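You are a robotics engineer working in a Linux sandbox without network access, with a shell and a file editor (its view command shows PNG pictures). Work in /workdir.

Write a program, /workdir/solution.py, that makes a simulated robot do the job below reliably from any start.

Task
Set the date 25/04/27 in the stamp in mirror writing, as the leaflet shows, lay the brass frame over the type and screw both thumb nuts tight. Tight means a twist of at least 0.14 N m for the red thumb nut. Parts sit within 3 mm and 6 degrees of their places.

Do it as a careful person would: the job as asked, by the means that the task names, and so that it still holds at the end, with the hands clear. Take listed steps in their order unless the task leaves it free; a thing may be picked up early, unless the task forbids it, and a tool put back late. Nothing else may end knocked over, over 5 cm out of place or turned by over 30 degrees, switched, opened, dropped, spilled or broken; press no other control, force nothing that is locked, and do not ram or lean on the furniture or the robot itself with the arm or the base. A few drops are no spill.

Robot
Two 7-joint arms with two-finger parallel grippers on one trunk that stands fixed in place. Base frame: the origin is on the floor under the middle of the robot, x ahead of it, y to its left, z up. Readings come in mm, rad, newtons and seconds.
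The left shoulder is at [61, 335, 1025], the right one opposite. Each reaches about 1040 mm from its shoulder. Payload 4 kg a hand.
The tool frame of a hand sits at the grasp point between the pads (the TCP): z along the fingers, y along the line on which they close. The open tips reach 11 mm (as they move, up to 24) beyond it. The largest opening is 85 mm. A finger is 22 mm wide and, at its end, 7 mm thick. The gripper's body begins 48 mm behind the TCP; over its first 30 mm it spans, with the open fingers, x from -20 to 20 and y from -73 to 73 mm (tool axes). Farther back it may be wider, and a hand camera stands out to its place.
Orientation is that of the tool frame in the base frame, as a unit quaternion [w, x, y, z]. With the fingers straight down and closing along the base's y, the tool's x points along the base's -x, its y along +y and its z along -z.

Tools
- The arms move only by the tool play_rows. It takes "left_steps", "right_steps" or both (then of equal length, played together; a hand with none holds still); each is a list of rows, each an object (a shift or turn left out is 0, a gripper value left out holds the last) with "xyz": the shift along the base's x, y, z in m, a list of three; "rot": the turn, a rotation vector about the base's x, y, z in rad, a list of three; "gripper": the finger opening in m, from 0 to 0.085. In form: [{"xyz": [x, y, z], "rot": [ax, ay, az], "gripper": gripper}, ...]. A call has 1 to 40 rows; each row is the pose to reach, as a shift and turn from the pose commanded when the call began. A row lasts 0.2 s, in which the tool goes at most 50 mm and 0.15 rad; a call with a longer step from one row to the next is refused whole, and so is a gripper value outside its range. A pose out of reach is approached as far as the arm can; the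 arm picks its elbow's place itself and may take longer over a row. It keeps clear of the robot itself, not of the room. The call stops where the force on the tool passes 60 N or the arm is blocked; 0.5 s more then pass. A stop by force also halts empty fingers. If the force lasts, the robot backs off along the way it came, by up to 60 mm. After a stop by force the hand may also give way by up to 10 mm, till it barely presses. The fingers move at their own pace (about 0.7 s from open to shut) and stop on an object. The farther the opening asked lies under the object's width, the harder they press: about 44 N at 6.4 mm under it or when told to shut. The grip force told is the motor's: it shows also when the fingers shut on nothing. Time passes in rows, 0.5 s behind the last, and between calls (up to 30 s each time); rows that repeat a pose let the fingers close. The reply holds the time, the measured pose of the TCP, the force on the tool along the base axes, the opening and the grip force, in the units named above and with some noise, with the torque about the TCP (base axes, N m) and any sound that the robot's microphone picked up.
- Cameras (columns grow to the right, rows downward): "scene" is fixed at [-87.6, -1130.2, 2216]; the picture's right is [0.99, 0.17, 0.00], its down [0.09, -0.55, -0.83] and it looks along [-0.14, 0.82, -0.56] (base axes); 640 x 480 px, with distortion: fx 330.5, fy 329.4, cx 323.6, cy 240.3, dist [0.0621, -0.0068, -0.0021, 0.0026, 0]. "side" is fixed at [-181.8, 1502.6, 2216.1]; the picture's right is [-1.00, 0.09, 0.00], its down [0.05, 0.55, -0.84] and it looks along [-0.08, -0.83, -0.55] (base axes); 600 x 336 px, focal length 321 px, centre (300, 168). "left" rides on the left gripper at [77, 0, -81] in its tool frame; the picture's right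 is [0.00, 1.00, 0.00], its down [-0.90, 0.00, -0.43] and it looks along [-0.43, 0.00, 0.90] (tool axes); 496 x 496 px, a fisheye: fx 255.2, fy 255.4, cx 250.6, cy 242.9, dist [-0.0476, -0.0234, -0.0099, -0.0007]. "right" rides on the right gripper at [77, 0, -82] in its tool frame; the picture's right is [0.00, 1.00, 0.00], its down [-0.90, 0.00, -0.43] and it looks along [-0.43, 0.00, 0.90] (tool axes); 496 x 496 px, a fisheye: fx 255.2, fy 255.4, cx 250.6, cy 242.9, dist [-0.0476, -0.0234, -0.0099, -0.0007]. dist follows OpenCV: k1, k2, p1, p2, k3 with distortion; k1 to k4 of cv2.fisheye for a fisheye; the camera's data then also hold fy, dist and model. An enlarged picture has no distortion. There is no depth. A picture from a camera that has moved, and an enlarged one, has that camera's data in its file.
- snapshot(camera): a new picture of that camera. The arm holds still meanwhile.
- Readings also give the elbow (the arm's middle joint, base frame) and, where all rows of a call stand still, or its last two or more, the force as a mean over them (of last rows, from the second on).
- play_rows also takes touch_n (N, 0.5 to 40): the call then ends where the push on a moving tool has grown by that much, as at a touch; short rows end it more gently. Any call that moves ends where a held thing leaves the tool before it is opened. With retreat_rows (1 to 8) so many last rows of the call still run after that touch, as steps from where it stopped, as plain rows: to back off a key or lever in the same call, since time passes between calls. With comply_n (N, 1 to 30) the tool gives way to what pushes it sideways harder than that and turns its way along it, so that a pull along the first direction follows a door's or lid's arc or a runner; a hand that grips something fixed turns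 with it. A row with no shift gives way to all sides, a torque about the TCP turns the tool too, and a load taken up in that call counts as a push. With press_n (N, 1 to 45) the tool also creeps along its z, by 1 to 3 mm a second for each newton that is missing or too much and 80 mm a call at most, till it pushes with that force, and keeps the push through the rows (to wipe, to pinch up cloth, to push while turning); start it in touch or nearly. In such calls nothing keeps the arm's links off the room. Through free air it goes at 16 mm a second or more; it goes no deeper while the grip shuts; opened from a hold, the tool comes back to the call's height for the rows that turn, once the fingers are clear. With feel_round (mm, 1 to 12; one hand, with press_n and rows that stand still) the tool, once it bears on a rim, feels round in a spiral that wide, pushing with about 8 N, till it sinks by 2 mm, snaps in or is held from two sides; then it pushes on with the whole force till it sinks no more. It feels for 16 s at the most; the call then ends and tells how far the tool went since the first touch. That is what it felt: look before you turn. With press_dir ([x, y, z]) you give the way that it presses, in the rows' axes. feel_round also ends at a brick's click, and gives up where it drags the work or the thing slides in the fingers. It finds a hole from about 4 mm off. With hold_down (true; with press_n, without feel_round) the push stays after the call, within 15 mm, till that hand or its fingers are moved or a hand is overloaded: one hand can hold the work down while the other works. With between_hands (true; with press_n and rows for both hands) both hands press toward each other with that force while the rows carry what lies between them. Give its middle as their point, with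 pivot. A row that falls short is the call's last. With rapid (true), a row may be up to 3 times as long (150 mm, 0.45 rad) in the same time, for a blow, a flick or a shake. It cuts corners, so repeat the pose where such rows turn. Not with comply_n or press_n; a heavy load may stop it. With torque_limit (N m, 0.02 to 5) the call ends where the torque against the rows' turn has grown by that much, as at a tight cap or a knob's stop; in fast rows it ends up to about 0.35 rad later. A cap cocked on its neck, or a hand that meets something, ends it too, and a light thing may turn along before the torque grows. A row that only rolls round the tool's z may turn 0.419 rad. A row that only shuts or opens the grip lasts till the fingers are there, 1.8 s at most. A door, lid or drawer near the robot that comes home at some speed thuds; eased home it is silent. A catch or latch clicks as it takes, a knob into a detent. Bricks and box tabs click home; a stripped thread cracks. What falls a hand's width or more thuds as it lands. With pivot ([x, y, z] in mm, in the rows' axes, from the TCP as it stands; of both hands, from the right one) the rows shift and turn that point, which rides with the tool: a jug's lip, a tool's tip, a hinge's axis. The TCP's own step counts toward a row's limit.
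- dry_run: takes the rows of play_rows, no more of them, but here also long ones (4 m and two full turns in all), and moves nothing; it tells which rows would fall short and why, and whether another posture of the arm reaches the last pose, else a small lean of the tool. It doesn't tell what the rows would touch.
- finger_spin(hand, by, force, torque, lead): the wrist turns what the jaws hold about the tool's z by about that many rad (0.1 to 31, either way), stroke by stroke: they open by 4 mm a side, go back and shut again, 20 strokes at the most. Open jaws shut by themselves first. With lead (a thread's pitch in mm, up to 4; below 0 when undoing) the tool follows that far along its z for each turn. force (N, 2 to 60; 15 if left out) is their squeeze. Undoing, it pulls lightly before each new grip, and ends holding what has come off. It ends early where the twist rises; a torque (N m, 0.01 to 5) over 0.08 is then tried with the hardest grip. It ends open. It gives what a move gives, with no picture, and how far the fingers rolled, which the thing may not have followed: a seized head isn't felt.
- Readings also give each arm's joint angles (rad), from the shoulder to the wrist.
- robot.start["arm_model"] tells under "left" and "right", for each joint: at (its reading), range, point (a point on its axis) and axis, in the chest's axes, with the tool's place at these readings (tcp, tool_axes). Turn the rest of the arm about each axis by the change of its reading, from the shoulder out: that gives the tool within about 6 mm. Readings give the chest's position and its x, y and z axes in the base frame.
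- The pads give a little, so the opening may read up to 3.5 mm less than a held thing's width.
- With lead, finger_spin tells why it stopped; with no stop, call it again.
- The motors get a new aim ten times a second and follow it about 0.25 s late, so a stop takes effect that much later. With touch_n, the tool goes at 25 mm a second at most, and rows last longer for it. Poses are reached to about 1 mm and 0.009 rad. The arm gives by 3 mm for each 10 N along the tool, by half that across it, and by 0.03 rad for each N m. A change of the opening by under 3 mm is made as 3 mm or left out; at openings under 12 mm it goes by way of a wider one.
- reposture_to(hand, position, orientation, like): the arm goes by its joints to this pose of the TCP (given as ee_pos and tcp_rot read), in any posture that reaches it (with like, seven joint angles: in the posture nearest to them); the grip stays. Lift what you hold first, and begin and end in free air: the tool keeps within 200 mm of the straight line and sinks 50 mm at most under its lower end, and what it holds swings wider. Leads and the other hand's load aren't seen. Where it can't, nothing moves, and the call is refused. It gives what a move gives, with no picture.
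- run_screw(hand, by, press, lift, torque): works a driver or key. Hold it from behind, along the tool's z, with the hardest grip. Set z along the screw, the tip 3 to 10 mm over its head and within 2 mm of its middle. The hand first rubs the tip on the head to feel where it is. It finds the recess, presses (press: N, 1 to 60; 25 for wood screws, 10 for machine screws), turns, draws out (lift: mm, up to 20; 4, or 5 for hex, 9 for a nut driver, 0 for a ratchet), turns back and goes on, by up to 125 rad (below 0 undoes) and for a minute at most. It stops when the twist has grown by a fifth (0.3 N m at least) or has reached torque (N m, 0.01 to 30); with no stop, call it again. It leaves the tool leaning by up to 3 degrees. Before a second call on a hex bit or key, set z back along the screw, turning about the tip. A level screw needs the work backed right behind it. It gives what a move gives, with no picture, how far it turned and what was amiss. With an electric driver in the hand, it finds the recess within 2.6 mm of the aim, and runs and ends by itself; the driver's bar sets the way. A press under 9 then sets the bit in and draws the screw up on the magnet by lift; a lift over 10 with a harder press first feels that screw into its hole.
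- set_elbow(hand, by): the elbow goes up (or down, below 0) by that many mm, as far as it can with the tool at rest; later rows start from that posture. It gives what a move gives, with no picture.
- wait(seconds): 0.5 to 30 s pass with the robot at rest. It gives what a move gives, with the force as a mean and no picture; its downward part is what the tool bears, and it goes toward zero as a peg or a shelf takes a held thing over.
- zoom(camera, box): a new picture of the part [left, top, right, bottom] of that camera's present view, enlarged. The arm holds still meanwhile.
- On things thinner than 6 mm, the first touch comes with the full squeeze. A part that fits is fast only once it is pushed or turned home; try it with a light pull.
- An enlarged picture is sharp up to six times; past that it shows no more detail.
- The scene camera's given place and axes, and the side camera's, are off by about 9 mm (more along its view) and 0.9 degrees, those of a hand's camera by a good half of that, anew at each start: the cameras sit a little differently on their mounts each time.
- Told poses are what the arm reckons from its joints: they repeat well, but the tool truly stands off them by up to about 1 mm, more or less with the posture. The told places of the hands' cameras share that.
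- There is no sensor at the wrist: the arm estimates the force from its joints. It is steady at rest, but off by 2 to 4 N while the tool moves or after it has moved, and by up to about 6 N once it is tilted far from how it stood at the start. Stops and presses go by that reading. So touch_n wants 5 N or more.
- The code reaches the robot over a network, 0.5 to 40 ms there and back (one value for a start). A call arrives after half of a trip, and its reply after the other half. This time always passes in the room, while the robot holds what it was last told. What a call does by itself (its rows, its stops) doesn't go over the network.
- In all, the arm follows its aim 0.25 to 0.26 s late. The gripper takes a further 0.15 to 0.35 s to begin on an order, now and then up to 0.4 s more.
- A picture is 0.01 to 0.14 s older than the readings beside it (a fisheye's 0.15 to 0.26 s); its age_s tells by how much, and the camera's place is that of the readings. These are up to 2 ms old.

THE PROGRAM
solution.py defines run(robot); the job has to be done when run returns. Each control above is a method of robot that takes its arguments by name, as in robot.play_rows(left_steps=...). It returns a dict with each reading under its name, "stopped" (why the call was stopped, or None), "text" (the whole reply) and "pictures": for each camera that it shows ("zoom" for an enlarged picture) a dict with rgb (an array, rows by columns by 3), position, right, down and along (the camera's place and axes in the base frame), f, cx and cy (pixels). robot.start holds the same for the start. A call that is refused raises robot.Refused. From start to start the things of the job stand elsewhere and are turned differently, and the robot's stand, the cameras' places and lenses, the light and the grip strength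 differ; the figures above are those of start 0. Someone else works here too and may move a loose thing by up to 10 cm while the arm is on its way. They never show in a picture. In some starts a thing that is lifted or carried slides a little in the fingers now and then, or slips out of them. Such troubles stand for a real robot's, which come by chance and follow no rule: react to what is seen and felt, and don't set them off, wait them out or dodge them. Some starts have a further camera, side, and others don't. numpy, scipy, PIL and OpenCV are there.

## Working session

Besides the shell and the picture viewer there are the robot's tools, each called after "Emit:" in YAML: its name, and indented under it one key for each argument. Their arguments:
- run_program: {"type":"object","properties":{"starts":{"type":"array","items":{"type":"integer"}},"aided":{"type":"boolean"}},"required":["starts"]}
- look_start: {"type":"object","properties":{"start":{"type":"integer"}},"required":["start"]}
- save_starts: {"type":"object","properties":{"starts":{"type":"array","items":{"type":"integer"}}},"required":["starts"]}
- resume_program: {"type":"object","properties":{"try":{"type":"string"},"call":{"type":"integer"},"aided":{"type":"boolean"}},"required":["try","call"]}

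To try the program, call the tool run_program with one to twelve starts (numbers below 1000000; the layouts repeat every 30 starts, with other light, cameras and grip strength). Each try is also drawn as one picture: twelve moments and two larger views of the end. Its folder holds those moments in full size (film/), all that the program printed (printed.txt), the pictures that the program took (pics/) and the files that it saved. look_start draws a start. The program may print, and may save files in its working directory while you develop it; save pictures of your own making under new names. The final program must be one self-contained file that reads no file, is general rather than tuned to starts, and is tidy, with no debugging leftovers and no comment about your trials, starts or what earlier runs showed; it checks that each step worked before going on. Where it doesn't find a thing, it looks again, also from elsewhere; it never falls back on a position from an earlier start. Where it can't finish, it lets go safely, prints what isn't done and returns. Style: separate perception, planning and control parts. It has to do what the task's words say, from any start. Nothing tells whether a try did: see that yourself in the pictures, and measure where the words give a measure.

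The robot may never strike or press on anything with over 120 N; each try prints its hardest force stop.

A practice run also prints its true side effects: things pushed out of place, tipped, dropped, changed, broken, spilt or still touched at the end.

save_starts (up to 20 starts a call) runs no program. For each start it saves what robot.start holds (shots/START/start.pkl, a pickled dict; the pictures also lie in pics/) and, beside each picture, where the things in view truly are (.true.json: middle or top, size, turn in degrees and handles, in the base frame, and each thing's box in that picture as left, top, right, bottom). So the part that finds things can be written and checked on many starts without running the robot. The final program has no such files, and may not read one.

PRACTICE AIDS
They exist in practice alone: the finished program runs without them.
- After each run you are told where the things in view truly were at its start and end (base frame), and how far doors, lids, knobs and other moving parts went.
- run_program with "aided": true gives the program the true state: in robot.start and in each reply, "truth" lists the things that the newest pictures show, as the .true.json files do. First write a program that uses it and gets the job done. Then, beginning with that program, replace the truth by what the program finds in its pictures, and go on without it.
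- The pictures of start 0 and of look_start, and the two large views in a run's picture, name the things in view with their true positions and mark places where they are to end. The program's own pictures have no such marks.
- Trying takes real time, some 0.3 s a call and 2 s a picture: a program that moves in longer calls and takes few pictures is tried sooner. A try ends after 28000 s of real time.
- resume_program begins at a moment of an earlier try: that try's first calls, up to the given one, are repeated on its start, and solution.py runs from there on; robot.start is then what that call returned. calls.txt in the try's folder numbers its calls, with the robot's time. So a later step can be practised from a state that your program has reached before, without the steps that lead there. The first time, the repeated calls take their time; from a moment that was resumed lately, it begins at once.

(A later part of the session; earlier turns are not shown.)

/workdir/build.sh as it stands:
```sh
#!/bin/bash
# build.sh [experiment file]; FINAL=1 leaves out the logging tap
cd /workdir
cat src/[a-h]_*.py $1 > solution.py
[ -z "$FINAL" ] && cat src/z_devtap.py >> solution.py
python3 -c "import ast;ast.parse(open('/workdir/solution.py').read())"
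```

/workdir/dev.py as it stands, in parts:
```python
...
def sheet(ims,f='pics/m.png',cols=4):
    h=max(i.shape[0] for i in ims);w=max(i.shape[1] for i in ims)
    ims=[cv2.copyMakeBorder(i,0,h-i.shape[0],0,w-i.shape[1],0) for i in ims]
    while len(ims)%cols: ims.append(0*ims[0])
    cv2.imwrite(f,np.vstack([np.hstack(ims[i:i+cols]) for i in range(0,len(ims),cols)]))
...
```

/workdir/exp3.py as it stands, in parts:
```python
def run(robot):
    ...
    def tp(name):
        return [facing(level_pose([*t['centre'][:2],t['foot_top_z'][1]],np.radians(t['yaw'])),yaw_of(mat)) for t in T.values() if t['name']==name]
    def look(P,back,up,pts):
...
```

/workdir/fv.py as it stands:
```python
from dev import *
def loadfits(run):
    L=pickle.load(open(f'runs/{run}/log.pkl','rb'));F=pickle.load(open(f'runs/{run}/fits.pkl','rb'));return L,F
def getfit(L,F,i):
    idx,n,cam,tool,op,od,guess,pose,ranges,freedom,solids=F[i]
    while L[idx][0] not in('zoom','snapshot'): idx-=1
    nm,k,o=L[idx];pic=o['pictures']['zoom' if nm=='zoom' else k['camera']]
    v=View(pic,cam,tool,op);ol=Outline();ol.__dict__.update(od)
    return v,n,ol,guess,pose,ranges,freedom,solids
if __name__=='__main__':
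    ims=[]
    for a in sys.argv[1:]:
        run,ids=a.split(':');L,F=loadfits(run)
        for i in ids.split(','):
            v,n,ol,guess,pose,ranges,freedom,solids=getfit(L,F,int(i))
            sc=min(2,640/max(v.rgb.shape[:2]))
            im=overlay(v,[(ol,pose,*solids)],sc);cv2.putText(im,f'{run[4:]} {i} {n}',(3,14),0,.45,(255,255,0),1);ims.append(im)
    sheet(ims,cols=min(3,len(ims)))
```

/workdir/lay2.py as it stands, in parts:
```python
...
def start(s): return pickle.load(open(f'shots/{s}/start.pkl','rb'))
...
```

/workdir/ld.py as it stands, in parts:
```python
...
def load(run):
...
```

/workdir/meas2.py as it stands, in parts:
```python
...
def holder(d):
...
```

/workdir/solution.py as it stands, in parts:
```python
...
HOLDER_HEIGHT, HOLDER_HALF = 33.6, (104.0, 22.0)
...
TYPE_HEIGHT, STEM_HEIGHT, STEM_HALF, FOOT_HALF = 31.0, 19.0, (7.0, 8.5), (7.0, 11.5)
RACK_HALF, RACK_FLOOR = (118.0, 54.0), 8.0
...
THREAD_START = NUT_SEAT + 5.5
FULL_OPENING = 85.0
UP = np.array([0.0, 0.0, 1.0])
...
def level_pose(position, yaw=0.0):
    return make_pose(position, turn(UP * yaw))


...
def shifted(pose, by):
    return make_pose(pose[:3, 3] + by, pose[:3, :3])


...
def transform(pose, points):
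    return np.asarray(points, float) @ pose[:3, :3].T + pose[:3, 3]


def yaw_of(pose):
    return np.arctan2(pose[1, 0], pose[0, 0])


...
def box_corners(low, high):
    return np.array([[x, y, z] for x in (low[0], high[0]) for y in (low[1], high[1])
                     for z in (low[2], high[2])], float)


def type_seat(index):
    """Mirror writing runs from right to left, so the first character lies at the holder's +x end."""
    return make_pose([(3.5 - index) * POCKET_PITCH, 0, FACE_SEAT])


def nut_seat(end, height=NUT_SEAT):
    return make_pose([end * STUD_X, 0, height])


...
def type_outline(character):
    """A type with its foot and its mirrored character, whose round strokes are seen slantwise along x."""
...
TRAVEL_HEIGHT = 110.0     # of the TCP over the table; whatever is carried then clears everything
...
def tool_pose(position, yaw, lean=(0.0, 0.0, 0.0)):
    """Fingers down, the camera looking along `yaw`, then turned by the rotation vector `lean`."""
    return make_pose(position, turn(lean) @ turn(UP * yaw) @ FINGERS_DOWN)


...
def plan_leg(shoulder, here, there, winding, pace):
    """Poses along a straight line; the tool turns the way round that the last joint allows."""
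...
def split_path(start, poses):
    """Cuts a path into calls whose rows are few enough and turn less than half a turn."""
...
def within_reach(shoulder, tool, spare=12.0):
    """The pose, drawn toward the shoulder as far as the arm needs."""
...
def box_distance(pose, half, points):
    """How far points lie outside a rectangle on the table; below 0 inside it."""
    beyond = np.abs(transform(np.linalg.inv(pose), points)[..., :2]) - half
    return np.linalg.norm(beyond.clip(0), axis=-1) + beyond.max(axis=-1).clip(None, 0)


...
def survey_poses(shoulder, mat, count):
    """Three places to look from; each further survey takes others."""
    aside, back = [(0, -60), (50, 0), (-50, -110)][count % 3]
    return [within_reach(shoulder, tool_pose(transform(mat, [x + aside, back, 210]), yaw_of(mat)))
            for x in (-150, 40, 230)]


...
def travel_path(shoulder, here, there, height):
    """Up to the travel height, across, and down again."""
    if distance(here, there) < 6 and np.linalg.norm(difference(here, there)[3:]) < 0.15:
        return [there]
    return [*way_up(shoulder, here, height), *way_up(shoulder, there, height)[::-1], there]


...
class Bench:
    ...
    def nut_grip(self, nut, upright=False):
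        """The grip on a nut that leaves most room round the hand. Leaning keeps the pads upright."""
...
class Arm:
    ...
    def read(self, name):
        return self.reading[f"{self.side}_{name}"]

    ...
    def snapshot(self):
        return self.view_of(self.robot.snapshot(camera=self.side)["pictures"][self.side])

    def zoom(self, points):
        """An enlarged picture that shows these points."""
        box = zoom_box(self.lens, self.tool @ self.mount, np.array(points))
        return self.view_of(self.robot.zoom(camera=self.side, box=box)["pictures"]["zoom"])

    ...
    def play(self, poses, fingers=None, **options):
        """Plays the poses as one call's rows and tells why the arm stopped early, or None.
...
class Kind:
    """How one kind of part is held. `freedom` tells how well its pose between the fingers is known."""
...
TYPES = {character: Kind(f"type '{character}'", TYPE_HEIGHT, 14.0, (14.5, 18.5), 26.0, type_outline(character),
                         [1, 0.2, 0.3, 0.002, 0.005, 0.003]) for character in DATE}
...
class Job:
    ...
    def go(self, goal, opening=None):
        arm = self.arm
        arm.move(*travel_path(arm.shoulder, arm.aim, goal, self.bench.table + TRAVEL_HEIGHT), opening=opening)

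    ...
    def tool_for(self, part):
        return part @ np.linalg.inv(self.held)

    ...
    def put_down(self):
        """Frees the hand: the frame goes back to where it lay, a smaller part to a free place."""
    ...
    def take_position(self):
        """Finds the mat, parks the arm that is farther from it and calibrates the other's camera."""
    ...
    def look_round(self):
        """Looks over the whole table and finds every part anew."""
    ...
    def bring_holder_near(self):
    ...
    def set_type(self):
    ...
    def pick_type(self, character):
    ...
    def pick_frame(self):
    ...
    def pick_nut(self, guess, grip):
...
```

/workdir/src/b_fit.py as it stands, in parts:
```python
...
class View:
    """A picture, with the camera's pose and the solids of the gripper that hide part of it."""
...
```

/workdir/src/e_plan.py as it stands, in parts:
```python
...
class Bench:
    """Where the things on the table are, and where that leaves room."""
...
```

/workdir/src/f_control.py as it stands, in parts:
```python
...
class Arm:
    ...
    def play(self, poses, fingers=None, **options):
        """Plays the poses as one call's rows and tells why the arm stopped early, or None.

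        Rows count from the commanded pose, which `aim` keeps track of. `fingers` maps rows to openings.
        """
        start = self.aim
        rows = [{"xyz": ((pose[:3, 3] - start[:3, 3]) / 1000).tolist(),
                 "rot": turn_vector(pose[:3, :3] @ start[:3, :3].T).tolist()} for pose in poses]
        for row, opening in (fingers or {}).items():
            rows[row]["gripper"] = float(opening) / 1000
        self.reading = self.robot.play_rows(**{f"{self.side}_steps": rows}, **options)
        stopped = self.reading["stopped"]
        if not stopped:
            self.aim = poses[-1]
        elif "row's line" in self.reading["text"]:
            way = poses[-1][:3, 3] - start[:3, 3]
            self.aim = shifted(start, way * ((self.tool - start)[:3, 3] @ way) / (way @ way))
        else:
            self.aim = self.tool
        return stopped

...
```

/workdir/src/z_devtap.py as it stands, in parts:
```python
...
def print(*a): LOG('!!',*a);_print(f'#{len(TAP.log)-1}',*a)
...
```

View /workdir/runs/012_start68/film.png

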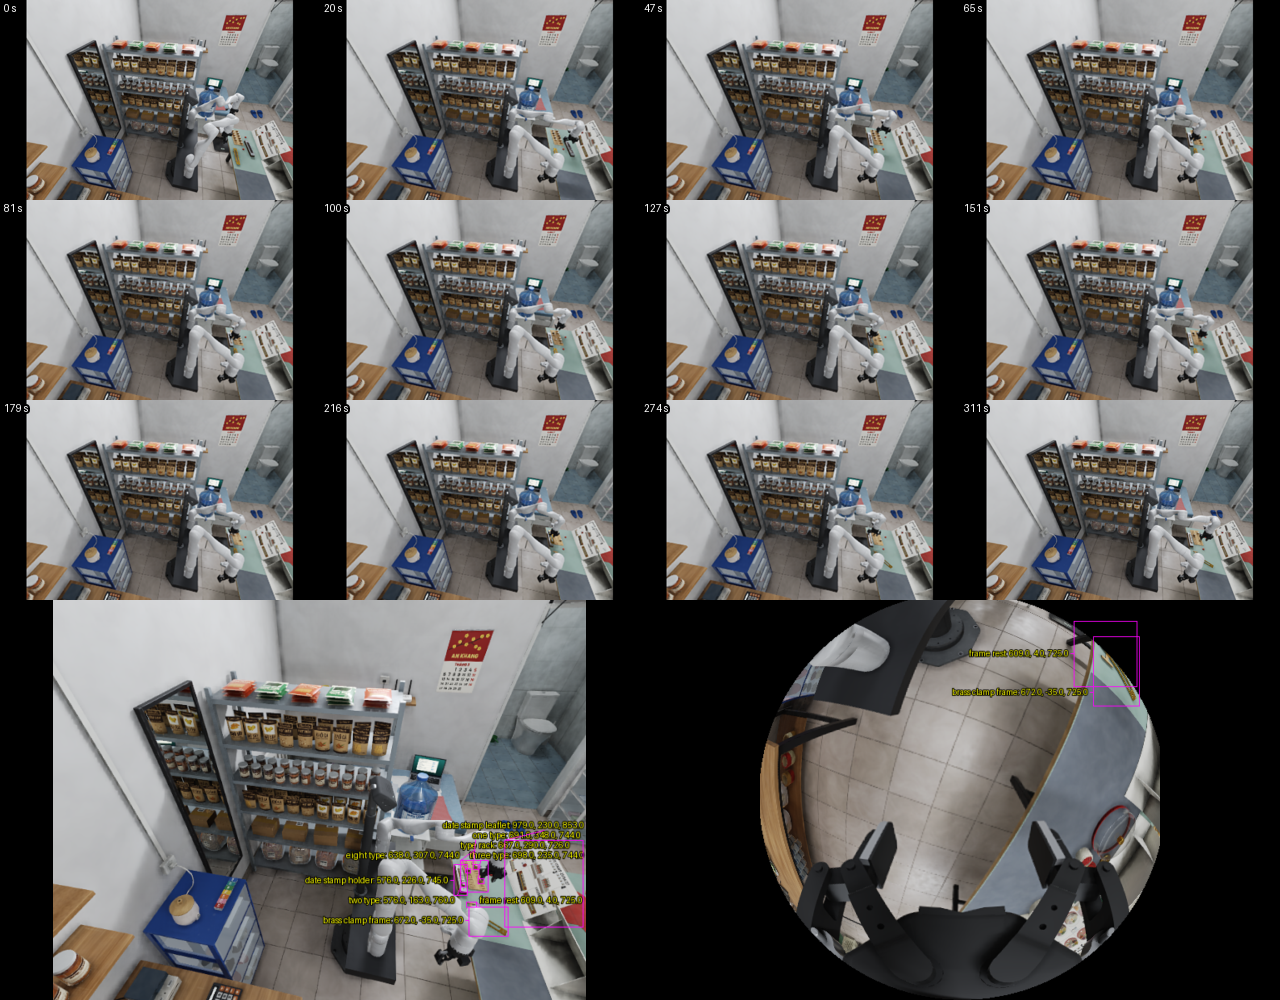

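```bash
cd /workdir && sed -n 335,420p runs/012_start68/log.txt | sed -e 's/ j=\[[^]]*\]//' -e "s/play_rows //" | cut -c1-200
```

```text
  #147 t=212.9 {'left_steps': 1} p=[610.1, 3.3, 751.2] F=[1.2, -2.0, 2.5] T=[0.46, 0.11, -0.05] w=36.0 g=30.1 
> align [35.0]
  #148 t=216.3 {'left_steps': 14} p=[575.1, 225.9, 813.4] F=[0.8, 1.0, 0.7] T=[-0.11, 0.15, -0.03] w=36.0 g=29.6 
  #149 zoom {'camera': 'left', 'box': [184, 39, 318, 334]}
    fit75 FRAME [574.91 225.65 797.01   0.26  -0.4  -90.41] d [ 0.1  -0.23  0.15  0.14 -0.46 -0.13] q=0.93 n=120
    fit76 STAMP [575.29 226.04 753.88   0.     0.   -90.2 ] d [-0.05  0.1  -0.11 -0.   -0.   -0.06] q=0.62 n=202
    fit77 STAMP [575.25 226.05 753.9    0.     0.   -90.12] d [-0.06  0.06 -0.1  -0.   -0.    0.02] q=0.62 n=202
    fit78 STAMP [575.24 225.98 753.82   0.     0.   -90.08] d [ 0.07 -0.01 -0.08 -0.   -0.    0.04] q=0.65 n=202
> align [23.0]
  #150 t=217.7 {'left_steps': 3} p=[575.3, 226.7, 800.5] F=[1.0, -1.5, 0.5] T=[0.22, 0.2, -0.01] w=36.0 g=30.0 
  #151 zoom {'camera': 'left', 'box': [190, 47, 316, 337]}
    fit79 FRAME [575.29 226.47 784.2   -0.     0.19 -89.66] d [ 0.11  0.2   0.09 -0.19  0.13  0.23] q=0.87 n=126
    fit80 STAMP [575.2  226.33 753.7    0.     0.   -90.27] d [-0.28 -0.09 -0.18 -0.   -0.   -0.07] q=0.59 n=188
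    fit81 STAMP [575.21 226.05 753.44   0.     0.   -90.33] d [-0.01 -0.08 -0.45 -0.   -0.   -0.13] q=0.59 n=188
    fit82 STAMP [575.21 226.12 753.42   0.     0.   -90.34] d [-0.07 -0.   -0.02 -0.   -0.   -0.01] q=0.62 n=188
!! lay_frame: the holder is no longer where it was
> look_round []
  #152 t=220.2 {'left_steps': 8} p=[602.0, 351.2, 929.5] F=[0.2, -1.2, -1.9] T=[0.26, 0.16, 0.01] w=36.0 g=29.5 
  #153 snapshot {'camera': 'left'}
  #154 t=222.2 {'left_steps': 7} p=[600.4, 160.7, 929.2] F=[1.0, 0.0, -0.3] T=[0.01, 0.16, -0.03] w=36.0 g=29.9 
  #155 snapshot {'camera': 'left'}
  #156 t=224.2 {'left_steps': 7} p=[598.0, -29.6, 930.4] F=[0.5, -0.5, 0.3] T=[0.1, 0.27, -0.23] w=36.0 g=29.5 
  #157 snapshot {'camera': 'left'}
> find_holder []
> look_at_holder []
  #158 t=230.8 {'left_steps': 20} p=[625.0, -46.9, 879.2] F=[1.6, 0.4, -0.3] T=[0.08, 0.48, -0.09] w=36.0 g=29.3 
  #159 t=234.9 {'left_steps': 18} p=[645.7, -61.1, 837.9] F=[2.6, -1.4, -0.8] T=[0.29, 0.35, 0.05] w=36.0 g=29.3 
  #160 zoom {'camera': 'left', 'box': [143, 284, 237, 424]}
    fit83 STAMP [ 776.45 -158.8   753.27    0.      0.    -19.86] d [-9.   -5.73  0.    0.    0.   -3.44] q=0.00 n=0
    fit84 STAMP [ 776.45 -158.8   753.27    0.      0.    -19.86] d [ 0.  0.  0.  0.  0. -0.] q=0.00 n=0
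< look_at_holder False
> look_at_holder []
  #161 t=239.6 {'left_steps': 21} p=[662.2, -32.3, 837.9] F=[1.0, -2.3, 0.0] T=[0.46, 0.15, 0.01] w=0.0 g=24.2 heard: thud stopped in row 21 (left hand): the held thing left the tool; the commanded po
!! lay_frame: the arm was stopped: stopped in row 21 (left hand): the held thing left the tool; the commanded pose is now the measured one
> look_round []
  #162 t=243.8 {'left_steps': 18} p=[651.6, 300.3, 929.7] F=[-0.2, -2.1, 2.0] T=[0.42, -0.02, -0.02] w=84.8 g=0.1 
  #163 snapshot {'camera': 'left'}
  #164 t=245.8 {'left_steps': 7} p=[649.7, 110.3, 929.6] F=[1.0, 0.0, 0.4] T=[0.01, 0.21, 0.02] w=84.8 g=0.0 
  #165 snapshot {'camera': 'left'}
  #166 t=247.8 {'left_steps': 7} p=[619.1, -59.8, 929.5] F=[1.8, -0.5, 1.7] T=[0.09, 0.22, -0.04] w=84.8 g=0.2 
  #167 snapshot {'camera': 'left'}
> find_holder []
> look_at_holder []
  #168 t=252.2 {'left_steps': 10} p=[575.8, 226.1, 838.8] F=[1.6, -1.8, 3.5] T=[0.32, 0.4, 0.02] w=84.8 g=0.0 
  #169 zoom {'camera': 'left', 'box': [194, 59, 307, 360]}
    fit85 STAMP [575.11 225.94 753.41  -0.     0.   -90.36] d [ 0.52 -0.7   0.14 -0.    0.    0.26] q=0.80 n=362
    fit86 STAMP [575.11 225.97 753.44  -0.     0.   -90.35] d [-0.03 -0.01  0.03 -0.    0.    0.01] q=0.79 n=362
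< look_at_holder True
> lay_frame []
> pick_frame []
  #170 t=256.9 {'left_steps': 11} p=[662.6, -32.4, 796.2] F=[0.3, -1.5, 0.9] T=[0.15, 0.14, -0.03] w=44.9 g=0.0 
  #171 zoom {'camera': 'left', 'box': [200, 58, 302, 320]}
    fit87 FRAME [664.1  -33.58 731.54  -0.     0.   -43.05] d [ 1.86 -0.44 -3.13 -0.    0.   -0.56] q=0.70 n=158
  #172 t=259.8 {'left_steps': 11, 'touch_n': 14.0} p=[664.0, -33.2, 748.0] F=[0.6, 1.0, 2.6] T=[-0.01, 0.27, 0.02] w=44.9 g=0.1 
  #173 t=261.1 {'left_steps': 1} p=[664.0, -34.6, 751.1] F=[0.2, -0.7, 6.2] T=[0.11, 0.29, -0.02] w=0.0 g=20.1 
  #174 t=262.9 {'left_steps': 1} p=[664.3, -35.0, 750.9] F=[2.0, 0.5, 1.0] T=[0.01, 0.34, -0.05] w=46.0 g=0.1 
!! lay_frame: the fingers shut to 0.0 mm instead of on the frame
> look_round []
  #175 t=266.2 {'left_steps': 14} p=[710.8, 250.0, 930.1] F=[-0.7, -1.4, 0.3] T=[0.15, -0.06, 0.02] w=85.2 g=0.0 
  #176 snapshot {'camera': 'left'}
  #177 t=268.2 {'left_steps': 7} p=[690.5, 67.4, 930.0] F=[0.3, -1.8, 1.6] T=[0.48, 0.12, -0.09] w=85.2 g=0.0 
  #178 snapshot {'camera': 'left'}
  #179 t=270.0 {'left_steps': 6} p=[615.8, -65.7, 929.9] F=[1.4, -1.1, 1.9] T=[0.36, 0.22, -0.06] w=85.2 g=0.1 
  #180 snapshot {'camera': 'left'}
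> find_holder []
> look_at_holder []
  #181 t=273.9 {'left_steps': 10} p=[575.9, 226.4, 838.3] F=[0.9, -1.1, -0.7] T=[0.3, 0.27, 0.03] w=85.2 g=0.0 
  #182 zoom {'camera': 'left', 'box': [194, 59, 307, 360]}
    fit88 STAMP [575.16 225.81 753.47  -0.    -0.   -90.35] d [ 0.65 -0.65  0.03 -0.   -0.    0.26] q=0.79 n=362
    fit89 STAMP [575.16 225.83 753.46  -0.    -0.   -90.35] d [-0.02  0.   -0.01 -0.   -0.    0.  ] q=0.80 n=362
< look_at_holder True
> lay_frame []
> pick_frame []
  #183 t=278.7 {'left_steps': 11} p=[668.2, -24.8, 795.9] F=[0.2, -1.5, 1.1] T=[0.3, 0.04, -0.06] w=45.2 g=0.1 
  #184 zoom {'camera': 'left', 'box': [200, 57, 302, 320]}
    fit90 FRAME [671.37 -27.88 730.93  -0.    -0.   -45.55] d [ 4.65  0.08 -3.91 -0.   -0.    0.95] q=0.71 n=154
  #185 t=281.6 {'left_steps': 11, 'touch_n': 14.0} p=[672.0, -27.8, 747.2] F=[1.4, -0.5, -0.6] T=[0.11, 0.28, 0.01] w=45.2 g=0.2 
  #186 t=283.4 {'left_steps': 1} p=[672.0, -27.9, 747.6] F=[1.5, -0.5, -0.7] T=[0.15, 0.32, -0.01] w=36.0 g=29.3 
> align [35.0]
  #187 t=284.8 {'left_steps': 15} p=[668.4, -15.9, 836.6] F=[0.8, 0.6, 1.5] T=[-0.03, 0.13, -0.09] w=24.1 g=1.1 stopped in row 5 (left hand): the held thing left the tool; the commanded pose is now th
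!! lay_frame: the arm was stopped: stopped in row 5 (left hand): the held thing left the tool; the commanded pose is now the measured one
> look_round []
  #188 t=287.8 {'left_steps': 12} p=[602.5, 351.2, 930.1] F=[-0.6, -1.6, 1.7] T=[0.4, 0.09, -0.01] w=85.2 g=0.0 
  #189 snapshot {'camera': 'left'}
  #190 t=289.8 {'left_steps': 7} p=[600.6, 161.1, 930.2] F=[2.4, -1.0, 1.1] T=[0.23, 0.46, 0.0] w=85.2 g=0.1 
  #191 snapshot {'camera': 'left'}
```

```bash
cd /workdir && cat > t33.py <<'E'
from fv import *
L,F=loadfits('011_start71')
ims=[]
for i,(n,k,o) in enumerate(L):
    if n in('zoom','snapshot') and i>43 and len(ims)<6:
        p=o['pictures']['zoom' if n=='zoom' else k['camera']]['rgb'];im=p[...,::-1].copy();cv2.putText(im,f'{i} {n}',(3,14),0,.5,(255,255,0),1);ims.append(im);print(i,n,p.shape)
sheet(ims,cols=3)
E
python3 t33.py
```

```text
45 snapshot (496, 496, 3)
47 snapshot (496, 496, 3)
49 snapshot (496, 496, 3)
51 zoom (496, 496, 3)
53 zoom (496, 496, 3)
54 zoom (496, 496, 3)
```

View /workdir/pics/m.png

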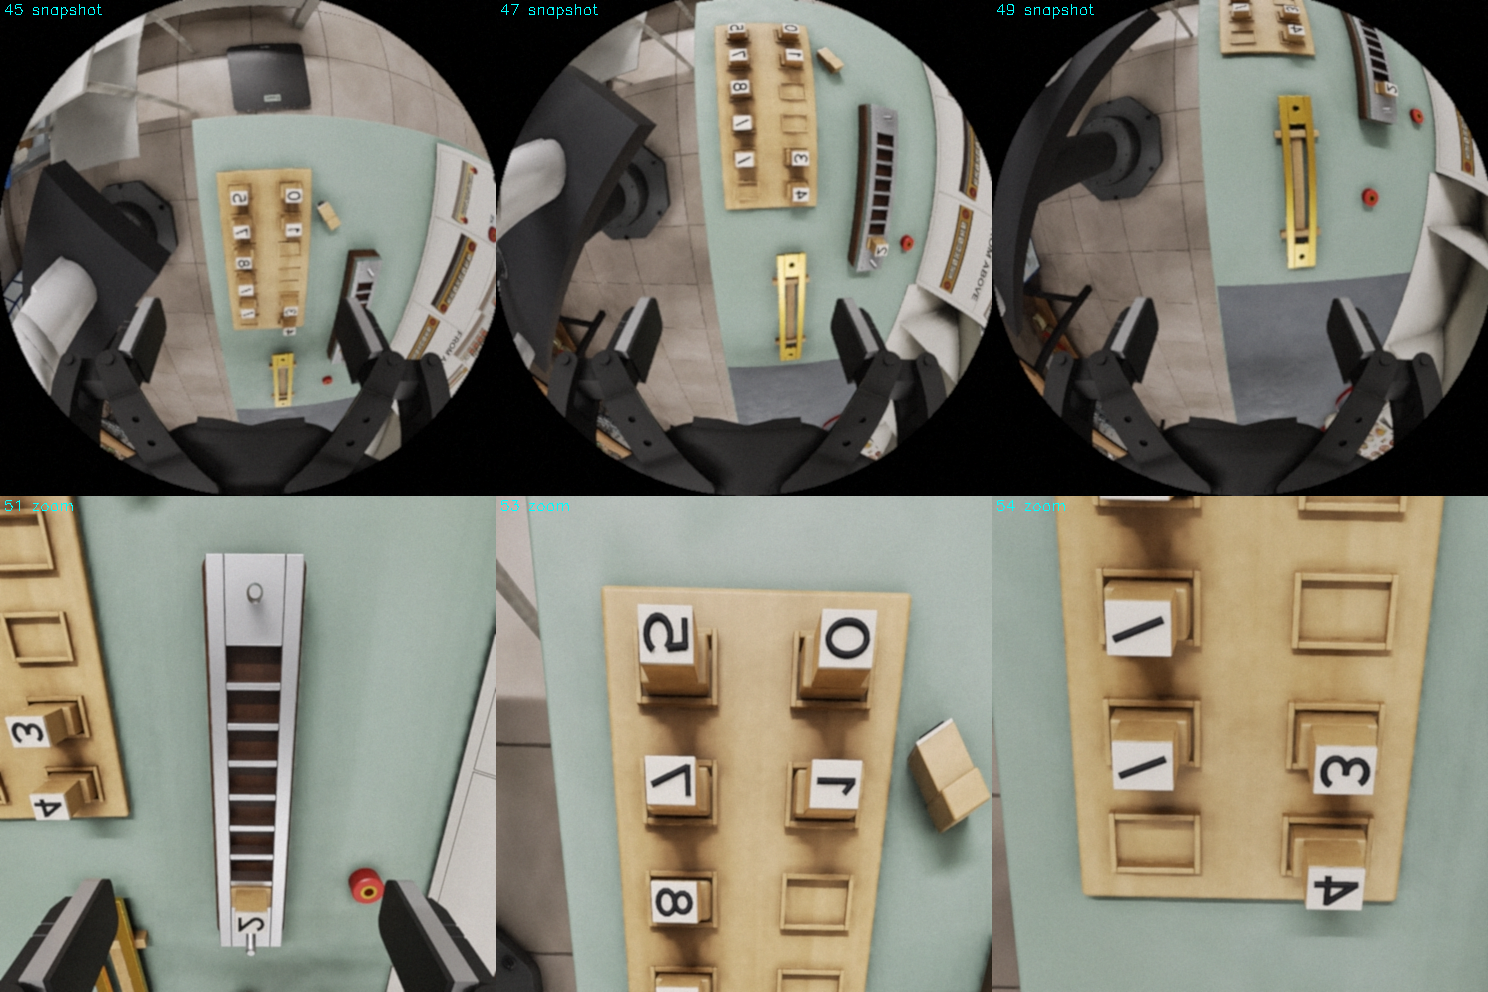

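```bash
cd /workdir && cat > exp/drops.py <<'E'

def RESUME(robot):
    import pickle,random
    rng=random.Random(int(abs(robot.start['pictures']['left']['rgb'].astype(int).sum())))
    job=Job(robot);job.take_position();job.look_round();job.bring_holder_near()
    arm,bench=job.arm,job.bench
    for c in '138': TYPES[c]=Kind(f"type '{c}'", TYPE_HEIGHT, 14.0, (14.5, 18.5), 26.0, type_outline(c),[1, 0.2, 0.3, 0.002, 0.005, 0.003])
    DATA=[]
    def truth(): return robot.log[-1][2].get('truth',[])
    def drop(goal,name,lo=0.1):
        way=travel_path(arm.shoulder,arm.aim,goal,bench.table+TRAVEL_HEIGHT)
        here,w,poses=arm.aim,arm.winding,[]
        for there in way:
            leg,w=plan_leg(arm.shoulder,here,there,w,40.0);poses+=leg+[there];here=there
        poses=poses[:34]+[poses[:34][-1]]*2
        row=rng.randrange(0,len(poses)-2)
        part=split_path(arm.aim,poses)[0];row=min(row,len(part)-1)
        arm.play(part,{row:job.load.opening+4})
        job.load=job.held=None
        arm.play([arm.aim]*3)
        views=[];T={}
        for pose in survey_poses(arm.shoulder,bench.mat,0):
            job.go(pose,FULL_OPENING);views.append(arm.snapshot())
            t=truth();t=t['things'] if isinstance(t,dict) else t
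            for x in t: T[(x['name'],tuple(np.round(x.get('centre',[0,0,0]))))]=x
        return views,T,row,len(poses)
    known={}
    def record(name,goal):
        nonlocal known
        views,T,row,n=drop(goal,name)
        new=[x for k,x in T.items() if name in k[0] and not any(k[0]==q[0] and np.linalg.norm(np.subtract(k[1],q[1]))<2.5 for q in known)]
        others=[x for k,x in T.items() if name not in k[0] and known and not any(k[0]==q[0] and np.linalg.norm(np.subtract(k[1],q[1]))<2.5 for q in known) and 'type' in k[0] and x.get('tilt',0)>3]
        known={**known,**T}
        close=[]
        if new:
            c=np.array(new[0]['centre']);P=level_pose(c,yaw_of(bench.mat))
            for dx,dy in((20,65),(20,-65),(100,0)):
                job.go(within_reach(arm.shoulder,tool_pose([*transform(P,[dx,dy,0])[:2],bench.table+115],yaw_of(P))))
                r=120 if 'frame' in name else 36
                close.append(arm.zoom(transform(P,box_corners((-r,-r,0),(r,r,0)))))
        for v in views+close: v.lens={k:x for k,x in v.lens.items() if k!='rgb'}
        DATA.append(dict(name=name,views=[v.__dict__ for v in views],close=[v.__dict__ for v in close],new=new,T=T,bench=copy.deepcopy(bench.__dict__),types_set=job.types_set))
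        def where(x):
            p=np.array(x['centre']);return 'rack' if box_distance(bench.rack,RACK_HALF,p)<0 else 'holder' if box_distance(bench.holder,HOLDER_HALF,p)<0 else 'mat'
        print(name,f'row {row}/{n}',[(where(x),x['tilt'],x['foot_top_z']) for x in new],[x['name'] for x in others])
        pickle.dump(DATA,open('drops.pkl','wb'))
    names={'0':'zero','1':'one','3':'three','4':'four','7':'seven','8':'eight'}
    for pose in survey_poses(arm.shoulder,bench.mat,0):
        job.go(pose,FULL_OPENING);arm.snapshot();t=truth();t=t['things'] if isinstance(t,dict) else t
        for x in t: known[(x['name'],tuple(np.round(x.get('centre',[0,0,0]))))]=x
    order=list('134780');rng.shuffle(order)
    for k,c in enumerate(order[:5]):
        try:
            if k in(0,1): job.set_type()
        except Trouble as e: print('set:',e);job.put_down();bench.strays=[]
        try:
            job.pick_type(c)
            record(names[c],job.tool_for(shifted(bench.holder@type_seat(job.types_set),rng.choice([37,37,16])*UP)))
        except Trouble as e: print('drop:',e);job.put_down();bench.strays=[]
    for nut in list(bench.nuts):
        try:
            job.pick_nut(nut,bench.nut_grip(nut))
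            record('nut',job.tool_for(shifted(bench.holder@nut_seat(rng.choice([1,-1]),THREAD_START),28*UP)))
        except Trouble as e: print('drop:',e);job.put_down()
    try:
        job.pick_frame();record('frame',job.tool_for(shifted(bench.holder,45*UP)))
    except Trouble as e: print('drop:',e)
E
./build.sh && cat exp/drops.py >> solution.py && python3 -c "import ast;ast.parse(open('/workdir/solution.py').read())"
```

```text
(no output)
```

Emit:
run_program:
  starts: [0,3,6,1,9,2]
  aided: true

```text
start 0: the program ran to its end; ended at 99 s after 70 calls; force stops 1, the hardest at 77 N; side effects: stamp type2 is still touched; picture: runs/020_start0/film.png
truly, at the start (base frame, mm): date stamp holder middle [760.0, 163.0, 745.0], turned 92.0 degrees; zero type middle [686.0, 389.0, 744.0], turned -93.0 degrees; two type middle [682.0, 313.0, 744.0], turned -93.0 degrees; two type middle [680.0, 275.0, 744.0], turned -93.0 degrees; four type middle [676.0, 199.0, 744.0], turned -93.0 degrees; five type middle [630.0, 392.0, 744.0], turned -93.0 degrees; seven type middle [628.0, 354.0, 744.0], turned -93.0 degrees; slash type middle [624.0, 278.0, 744.0], turned -93.0 degrees; slash type middle [622.0, 240.0, 744.0], turned -93.0 degrees; brass clamp frame middle [613.0, 49.0, 732.0], turned -99.0 degrees; red thumb nut middle [767.0, 330.0, 726.0], turned -19.0 degrees; red thumb nut middle [819.0, 0.0, 726.0], turned 159.0 degrees; drinking water tap middle [270.0, 465.0, 807.0], turned to 0.0 degrees (shut 0.0, open 25.0); eight type middle [626.0, 316.0, 744.0], turned -93.0 degrees; one type middle [684.0, 351.0, 744.0], turned -93.0 degrees; frame rest middle [613.0, 49.0, 725.0], turned -99.0 degrees
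truly, at the end (base frame, mm): date stamp holder middle [706.0, 95.0, 745.0], turned 80.0 degrees; zero type middle [685.0, 388.0, 744.0], turned -94.0 degrees; two type middle [680.0, 313.0, 744.0], turned -94.0 degrees; two type middle [695.0, 33.0, 760.0], turned -100.0 degrees; four type middle [698.0, 51.0, 760.0], turned -100.0 degrees; five type middle [700.0, 47.0, 792.0], turned -100.0 degrees; seven type middle [627.0, 354.0, 744.0], turned -94.0 degrees; slash type middle [622.0, 278.0, 744.0], turned -94.0 degrees; slash type middle [620.0, 240.0, 744.0], turned -94.0 degrees; brass clamp frame middle [613.0, 49.0, 732.0], turned -99.0 degrees; red thumb nut middle [819.0, 0.0, 726.0], turned 159.0 degrees; frame rest middle [613.0, 49.0, 725.0], turned -99.0 degrees; three type middle [676.0, 237.0, 744.0], turned -94.0 degrees; type rack middle [651.0, 295.0, 726.0], turned -94.0 degrees; eight type middle [624.0, 316.0, 744.0], turned -94.0 degrees; one type middle [683.0, 350.0, 744.0], turned -94.0 degrees
truly, parts that move: drinking water tap turns from 0 (shut) to 25 (open) degrees: 0 at the start, 0 to 0 on the way, 0 at the end
#60 four row 8/11 [('holder', 12, [746.0, 783.0])] []
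#69 set: the arm did not get to its goal
#70 ine 1707, in g
    o=f(self,*a,**k)
  File "solution.py", line 1312, in set_aside
    self.set_down(shifted(part, shift))
    ~~~~~~~~~~~~~^^^^^^^^^^^^^^^^^^^^^^
  File "solution.py", line 1707, in g
    o=f(self,*a,**k)
  File "solution.py", line 1301, in set_down
    self.go(shifted(goal, GRIP_LIFT * UP))
    ~~~~~~~^^^^^^^^^^^^^^^^^^^^^^^^^^^^^^^
  File "solution.py", line 1273, in go
    arm.move(*travel_path(arm.shoulder, arm.aim, goal, self.bench.table + TRAVEL_HEIGHT), opening=opening)
    ~~~~~~~~^^^^^^^^^^^^^^^^^^^^^^^^^^^^^^^^^^^^^^^^^^^^^^^^^^^^^^^^^^^^^^^^^^^^^^^^^^^^^^^^^^^^^^^^^^^^^^
  File "solution.py", line 1166, in move
    raise Trouble(f"the arm was stopped: {stopped}")
<run_path>.Trouble: the arm was stopped: stopped in row 8 (left hand): the force on the tool passed its limit at 77 N (the readings are from after the stop); the commanded pose is now the measured one

start 3: the program ran to its end; ended at 217 s after 161 calls; force stops 0; side effects: none; picture: runs/020_start3/film.png
truly, at the start (base frame, mm): date stamp holder middle [506.0, 515.0, 745.0], turned 132.0 degrees; zero type middle [229.0, 637.0, 744.0], turned -35.0 degrees; two type middle [291.0, 594.0, 744.0], turned -35.0 degrees; two type middle [322.0, 572.0, 744.0], turned -35.0 degrees; four type middle [385.0, 528.0, 744.0], turned -35.0 degrees; five type middle [197.0, 592.0, 744.0], turned -35.0 degrees; seven type middle [228.0, 570.0, 744.0], turned -35.0 degrees; slash type middle [290.0, 526.0, 744.0], turned -35.0 degrees; slash type middle [321.0, 504.0, 744.0], turned -35.0 degrees; brass clamp frame middle [528.0, 381.0, 732.0], turned -52.0 degrees; red thumb nut middle [596.0, 403.0, 726.0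], turned 86.0 degrees; red thumb nut middle [420.0, 625.0, 726.0], turned -178.0 degrees; three type middle [353.0, 550.0, 744.0], turned -35.0 degrees; eight type middle [259.0, 548.0, 744.0], turned -35.0 degrees; one type middle [260.0, 616.0, 744.0], turned -35.0 degrees; type rack middle [291.0, 560.0, 726.0], turned -35.0 degrees
truly, at the end (base frame, mm): date stamp holder middle [506.0, 515.0, 745.0], turned 132.0 degrees; zero type middle [211.0, 677.0, 731.0], turned 145.0 degrees; two type middle [548.0, 468.0, 760.0], turned -48.0 degrees; two type middle [322.0, 572.0, 744.0], turned -35.0 degrees; four type middle [385.0, 528.0, 744.0], turned -35.0 degrees; five type middle [536.0, 481.0, 760.0], turned -49.0 degrees; seven type middle [227.0, 569.0, 744.0], turned -34.0 degrees; slash type middle [290.0, 526.0, 744.0], turned -35.0 degrees; slash type middle [321.0, 504.0, 744.0], turned -35.0 degrees; brass clamp frame middle [531.0, 380.0, 732.0], turned -53.0 degrees; red thumb nut middle [621.0, 392.0, 726.0], turned 46.0 degrees; red thumb nut middle [364.0, 707.0, 726.0], turned -173.0 degrees; frame rest middle [528.0, 381.0, 725.0], turned -52.0 degrees; one type middle [524.0, 495.0, 760.0], turned -48.0 degrees; eight type middle [563.0, 532.0, 736.0], turned -42.0 degrees; mailer leaflet middle [857.0, 439.0, 853.0], turned 135.0 degrees
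#51 zero row 1/17 [('mat', 107, [720.0, 743.0])] []
#75 seven row 2/16 [] []
#93 eight row 9/15 [('mat', 180, [720.0, 752.0])] []
#105 three row 2/13 [] []
#123 one row 13/16 [('holder', 0, [744.0, 776.0])] []
#125 drop: the nut is no longer where it was
#143 nut row 1/17 [('mat', 180, [720.0, 732.0]), ('mat', 0, [720.0, 732.0])] []
#161 frame row 0/13 [('mat', 0, [730.0, 735.0])] []

start 6: the program ran to its end; ended at 264 s after 194 calls; force stops 0; side effects: none; picture: runs/020_start6/film.png
truly, at the start (base frame, mm): date stamp holder middle [739.0, -390.0, 745.0], turned 41.0 degrees; zero type middle [714.0, -243.0, 744.0], turned -135.0 degrees; two type middle [660.0, -297.0, 744.0], turned -135.0 degrees; two type middle [634.0, -324.0, 744.0], turned -135.0 degrees; four type middle [580.0, -378.0, 744.0], turned -135.0 degrees; five type middle [674.0, -203.0, 744.0], turned -135.0 degrees; seven type middle [648.0, -230.0, 744.0], turned -135.0 degrees; slash type middle [594.0, -284.0, 744.0], turned -135.0 degrees; slash type middle [567.0, -311.0, 744.0], turned -135.0 degrees; brass clamp frame middle [510.0, -516.0, 732.0], turned -167.0 degrees; red thumb nut middle [392.0, -424.0, 726.0], turned 113.0 degrees; red thumb nut middle [467.0, -393.0, 726.0], turned 87.0 degrees; drinking water tap middle [484.0, 103.0, 807.0], turned to 0.0 degrees (shut 0.0, open 25.0); frame rest middle [510.0, -516.0, 725.0], turned -167.0 degrees; mailer leaflet middle [510.0, -857.0, 853.0], turned 45.0 degrees; date stamp leaflet middle [819.0, -565.0, 853.0], turned -135.0 degrees
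truly, at the end (base frame, mm): date stamp holder middle [700.0, -389.0, 745.0], turned 41.0 degrees; zero type middle [689.0, -331.0, 736.0], turned -138.0 degrees; two type middle [660.0, -297.0, 744.0], turned -135.0 degrees; two type middle [653.0, -431.0, 760.0], turned -139.0 degrees; four type middle [644.0, -438.0, 781.0], turned 42.0 degrees; five type middle [732.0, -479.0, 736.0], turned -132.0 degrees; seven type middle [692.0, -455.0, 727.0], turned -91.0 degrees; slash type middle [594.0, -284.0, 744.0], turned -135.0 degrees; slash type middle [567.0, -311.0, 744.0], turned -135.0 degrees; brass clamp frame middle [511.0, -517.0, 732.0], turned -168.0 degrees; red thumb nut middle [412.0, -409.0, 730.0], turned 86.0 degrees; red thumb nut middle [413.0, -378.0, 726.0], turned 33.0 degrees; frame rest middle [510.0, -516.0, 725.0], turned -167.0 degrees; mango pouch middle [314.0, 384.0, 902.0], turned -43.0 degrees; drinking water tap middle [484.0, 103.0, 807.0], turned to 0.0 degrees (shut 0.0, open 25.0); mailer leaflet middle [510.0, -857.0, 853.0], turned 45.0 degrees
truly, parts that move: drinking water tap turns from 0 (shut) to 25 (open) degrees: 0 at the start, 0 to 0 on the way, 0 at the end
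#61 one row 9/12 [('holder', 10, [746.0, 782.0])] []
#70 set: the arm did not get to its goal
#92 zero row 4/13 [('mat', 0, [720.0, 752.0])] ['one type']
#110 four row 8/11 [('holder', 10, [775.0, 810.0])] []
#128 seven row 8/13 [('holder', 0, [776.0, 808.0])] ['four type']
#146 three row 7/11 [('mat', 90, [720.0, 734.0])] ['seven type']
#164 nut row 4/19 [('mat', 90, [716.0, 743.0])] []
#182 nut row 3/17 [('mat', 180, [720.0, 732.0])] []
#194 frame row 8/15 [] []

start 1: the program ran to its end; ended at 257 s after 192 calls; force stops 0; side effects: none; picture: runs/020_start1/film.png
truly, at the start (base frame, mm): date stamp holder middle [790.0, 337.0, 745.0], turned -110.0 degrees; zero type middle [668.0, 449.0, 744.0], turned -89.0 degrees; two type middle [669.0, 373.0, 744.0], turned -89.0 degrees; two type middle [670.0, 335.0, 744.0], turned -89.0 degrees; four type middle [671.0, 259.0, 744.0], turned -89.0 degrees; five type middle [612.0, 448.0, 744.0], turned -89.0 degrees; seven type middle [612.0, 410.0, 744.0], turned -89.0 degrees; slash type middle [614.0, 334.0, 744.0], turned -89.0 degrees; slash type middle [614.0, 296.0, 744.0], turned -89.0 degrees; brass clamp frame middle [643.0, 62.0, 732.0], turned -103.0 degrees; red thumb nut middle [797.0, 83.0, 726.0], turned 154.0 degrees; red thumb nut middle [574.0, 60.0, 726.0], turned -157.0 degrees; drinking water tap middle [270.0, 515.0, 807.0], turned to 0.0 degrees (shut 0.0, open 25.0); eight type middle [613.0, 372.0, 744.0], turned -89.0 degrees; one type middle [668.0, 411.0, 744.0], turned -89.0 degrees; type rack middle [641.0, 353.0, 726.0], turned -89.0 degrees
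truly, at the end (base frame, mm): date stamp holder middle [751.0, 325.0, 745.0], turned -99.0 degrees; zero type middle [648.0, 447.0, 740.0], turned -90.0 degrees; two type middle [741.0, 263.0, 760.0], turned -99.0 degrees; two type middle [668.0, 334.0, 744.0], turned -90.0 degrees; four type middle [711.0, 347.0, 731.0], turned -31.0 degrees; five type middle [744.0, 280.0, 760.0], turned -98.0 degrees; seven type middle [611.0, 410.0, 744.0], turned -90.0 degrees; slash type middle [612.0, 334.0, 744.0], turned -90.0 degrees; slash type middle [611.0, 296.0, 744.0], turned -90.0 degrees; brass clamp frame middle [698.0, 238.0, 739.0], turned -93.0 degrees; red thumb nut middle [793.0, 86.0, 726.0], turned 155.0 degrees; red thumb nut middle [707.0, 263.0, 726.0], turned -66.0 degrees; frame rest middle [643.0, 62.0, 725.0], turned -103.0 degrees; three type middle [747.0, 298.0, 760.0], turned -98.0 degrees; type rack middle [639.0, 353.0, 726.0], turned -90.0 degrees; eight type middle [611.0, 373.0, 744.0], turned -90.0 degrees
truly, parts that move: drinking water tap turns from 0 (shut) to 25 (open) degrees: 0 at the start, 0 to 0 on the way, 0 at the end
#54 eight row 2/12 [] []
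#84 four row 4/11 [('mat', 99, [717.0, 745.0])] []
#102 one row 1/12 [('rack', 14, [728.0, 765.0])] []
#120 three row 7/10 [('holder', 7, [744.0, 779.0])] []
#138 zero row 1/13 [('rack', 104, [725.0, 755.0])] []
#156 nut row 0/24 [('mat', 0, [720.0, 732.0])] []
#174 nut row 11/23 [('mat', 90, [716.0, 743.0])] []
#192 frame row 8/17 [('mat', 28, [723.0, 754.0])] []

start 9: the program ran to its end; ended at 229 s after 174 calls; force stops 0; side effects: none; picture: runs/020_start9/film.png
truly, at the start (base frame, mm): date stamp holder middle [643.0, -431.0, 745.0], turned 26.0 degrees; zero type middle [685.0, -249.0, 744.0], turned -138.0 degrees; two type middle [629.0, -300.0, 744.0], turned -138.0 degrees; two type middle [601.0, -326.0, 744.0], turned -138.0 degrees; four type middle [545.0, -377.0, 744.0], turned -138.0 degrees; five type middle [647.0, -208.0, 744.0], turned -138.0 degrees; seven type middle [619.0, -233.0, 744.0], turned -138.0 degrees; slash type middle [563.0, -285.0, 744.0], turned -138.0 degrees; slash type middle [535.0, -310.0, 744.0], turned -138.0 degrees; brass clamp frame middle [398.0, -438.0, 732.0], turned -120.0 degrees; red thumb nut middle [517.0, -520.0, 726.0], turned -84.0 degrees; red thumb nut middle [495.0, -478.0, 726.0], turned -34.0 degrees; drinking water tap middle [449.0, 138.0, 807.0], turned to 0.0 degrees (shut 0.0, open 25.0); frame rest middle [398.0, -438.0, 725.0], turned -120.0 degrees; mailer leaflet middle [475.0, -821.0, 853.0], turned 45.0 degrees; eight type middle [591.0, -259.0, 744.0], turned -138.0 degrees
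truly, at the end (base frame, mm): date stamp holder middle [643.0, -431.0, 745.0], turned 26.0 degrees; zero type middle [650.0, -383.0, 727.0], turned 67.0 degrees; two type middle [586.0, -458.0, 760.0], turned -155.0 degrees; two type middle [601.0, -325.0, 744.0], turned -138.0 degrees; four type middle [586.0, -407.0, 731.0], turned 174.0 degrees; five type middle [602.0, -451.0, 760.0], turned -155.0 degrees; seven type middle [621.0, -446.0, 765.0], turned -154.0 degrees; slash type middle [563.0, -285.0, 744.0], turned -138.0 degrees; slash type middle [535.0, -311.0, 744.0], turned -138.0 degrees; brass clamp frame middle [646.0, -429.0, 778.0], turned -154.0 degrees; red thumb nut middle [536.0, -573.0, 726.0], turned -79.0 degrees; red thumb nut middle [436.0, -438.0, 730.0], turned -76.0 degrees; three type middle [620.0, -522.0, 731.0], turned 26.0 degrees; frame rest middle [398.0, -438.0, 725.0], turned -120.0 degrees; date stamp leaflet middle [806.0, -539.0, 853.0], turned -132.0 degrees; type rack middle [596.0, -293.0, 726.0], turned -138.0 degrees
truly, parts that move: drinking water tap turns from 0 (shut) to 25 (open) degrees: 0 at the start, 0 to 0 on the way, 0 at the end
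#52 zero row 6/14 [('mat', 90, [720.0, 734.0])] []
#82 three row 5/11 [('mat', 99, [717.0, 745.0])] []
#100 four row 3/11 [('mat', 99, [717.0, 745.0])] []
#118 seven row 10/14 [('holder', 19, [746.0, 785.0])] []
#136 eight row 0/13 [('mat', 99, [717.0, 745.0])] []
#138 drop: the nut is no longer where it was
#156 nut row 9/15 [('mat', 0, [720.0, 732.0]), ('mat', 90, [716.0, 743.0])] []
#174 frame row 10/16 [('holder', 20, [764.0, 791.0])] []

start 2: the program ran to its end; ended at 98 s after 71 calls; force stops 1, the hardest at 75 N; side effects: stamp type2 is still touched; picture: runs/020_start2/film.png
truly, at the start (base frame, mm): date stamp holder middle [783.0, 199.0, 745.0], turned -73.0 degrees; zero type middle [688.0, 377.0, 744.0], turned -91.0 degrees; two type middle [687.0, 301.0, 744.0], turned -91.0 degrees; two type middle [686.0, 263.0, 744.0], turned -91.0 degrees; four type middle [685.0, 187.0, 744.0], turned -91.0 degrees; five type middle [632.0, 378.0, 744.0], turned -91.0 degrees; seven type middle [632.0, 340.0, 744.0], turned -91.0 degrees; slash type middle [630.0, 264.0, 744.0], turned -91.0 degrees; slash type middle [630.0, 226.0, 744.0], turned -91.0 degrees; brass clamp frame middle [685.0, -33.0, 732.0], turned -89.0 degrees; red thumb nut middle [799.0, 11.0, 726.0], turned 54.0 degrees; red thumb nut middle [591.0, 43.0, 726.0], turned 111.0 degrees; eight type middle [631.0, 302.0, 744.0], turned -91.0 degrees; drinking water tap middle [270.0, 465.0, 807.0], turned to 0.0 degrees (shut 0.0, open 25.0); one type middle [688.0, 339.0, 744.0], turned -91.0 degrees; frame rest middle [685.0, -33.0, 725.0], turned -89.0 degrees
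truly, at the end (base frame, mm): date stamp holder middle [677.0, 162.0, 745.0], turned -104.0 degrees; zero type middle [677.0, 366.0, 744.0], turned -104.0 degrees; two type middle [659.0, 292.0, 744.0], turned -104.0 degrees; two type middle [661.0, 101.0, 760.0], turned -104.0 degrees; four type middle [663.0, 119.0, 760.0], turned -103.0 degrees; five type middle [676.0, 116.0, 785.0], turned -96.0 degrees; slash type middle [587.0, 231.0, 744.0], turned -104.0 degrees; brass clamp frame middle [683.0, -48.0, 732.0], turned -86.0 degrees; red thumb nut middle [799.0, 11.0, 726.0], turned 54.0 degrees; red thumb nut middle [591.0, 43.0, 726.0], turned 111.0 degrees; three type middle [642.0, 218.0, 744.0], turned -104.0 degrees; frame rest middle [685.0, -33.0, 725.0], turned -89.0 degrees; type rack middle [627.0, 280.0, 726.0], turned -104.0 degrees; one type middle [668.0, 329.0, 744.0], turned -104.0 degrees; date stamp leaflet middle [977.0, 232.0, 853.0], turned -90.0 degrees; mailer leaflet middle [966.0, -195.0, 853.0], turned 90.0 degrees
truly, parts that move: drinking water tap turns from 0 (shut) to 25 (open) degrees: 0 at the start, 0 to 0 on the way, 0 at the end
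#60 four row 6/10 [('holder', 58, [743.0, 780.0])] []
#69 set: the arm did not get to its goal
#71 ine 1707, in g
    o=f(self,*a,**k)
  File "solution.py", line 1312, in set_aside
    self.set_down(shifted(part, shift))
    ~~~~~~~~~~~~~^^^^^^^^^^^^^^^^^^^^^^
  File "solution.py", line 1707, in g
    o=f(self,*a,**k)
  File "solution.py", line 1301, in set_down
    self.go(shifted(goal, GRIP_LIFT * UP))
    ~~~~~~~^^^^^^^^^^^^^^^^^^^^^^^^^^^^^^^
  File "solution.py", line 1273, in go
    arm.move(*travel_path(arm.shoulder, arm.aim, goal, self.bench.table + TRAVEL_HEIGHT), opening=opening)
    ~~~~~~~~^^^^^^^^^^^^^^^^^^^^^^^^^^^^^^^^^^^^^^^^^^^^^^^^^^^^^^^^^^^^^^^^^^^^^^^^^^^^^^^^^^^^^^^^^^^^^^
  File "solution.py", line 1166, in move
    raise Trouble(f"the arm was stopped: {stopped}")
<run_path>.Trouble: the arm was stopped: stopped in row 2 (left hand): the force on the tool passed its limit at 75 N (the readings are from after the stop); the commanded pose is now the measured one
```

```bash
cd /workdir && cat > dd.py <<'E'
from dev import *
import os
def mk(d):
    v=View.__new__(View);v.__dict__.update(d);v.lens=dict(v.lens,rgb=v.rgb);return v
def drops(pat='020_*'):
    out=[]
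    for r in sorted(glob.glob(f'runs/{pat}')):
        if not os.path.exists(r+'/drops.pkl'): continue
        for k,d in enumerate(pickle.load(open(r+'/drops.pkl','rb'))):
            d['views']=[mk(v) for v in d['views']];d['close']=[mk(v) for v in d['close']];d['id']=r[5:].replace('start','')+f'.{k}'
            b=Bench(d['bench']['mat'],d['bench']['shoulder']);b.__dict__.update(d['bench']);d['bench']=b
            out.append(d)
    return out
CH={'zero':'0','one':'1','three':'3','four':'4','seven':'7','eight':'8','two':'2','five':'5','slash':'/'}
E
cat > t34.py <<'E'
from dd import *
D=[d for d in drops() if d['close']]
ims=[]
for d in D:
    for v in d['close'][::2] if d['name'] in CH else d['close'][:1]:
        im=cv2.resize(v.rgb[...,::-1],(190,190),interpolation=cv2.INTER_AREA);cv2.putText(im,f"{d['id'][4:]} {d['name']} {d['new'][0]['tilt']}",(3,14),0,.45,(255,0,0),1);ims.append(im)
sheet(ims,cols=8);print(len(D))
E
python3 t34.py
```

```text
28
```

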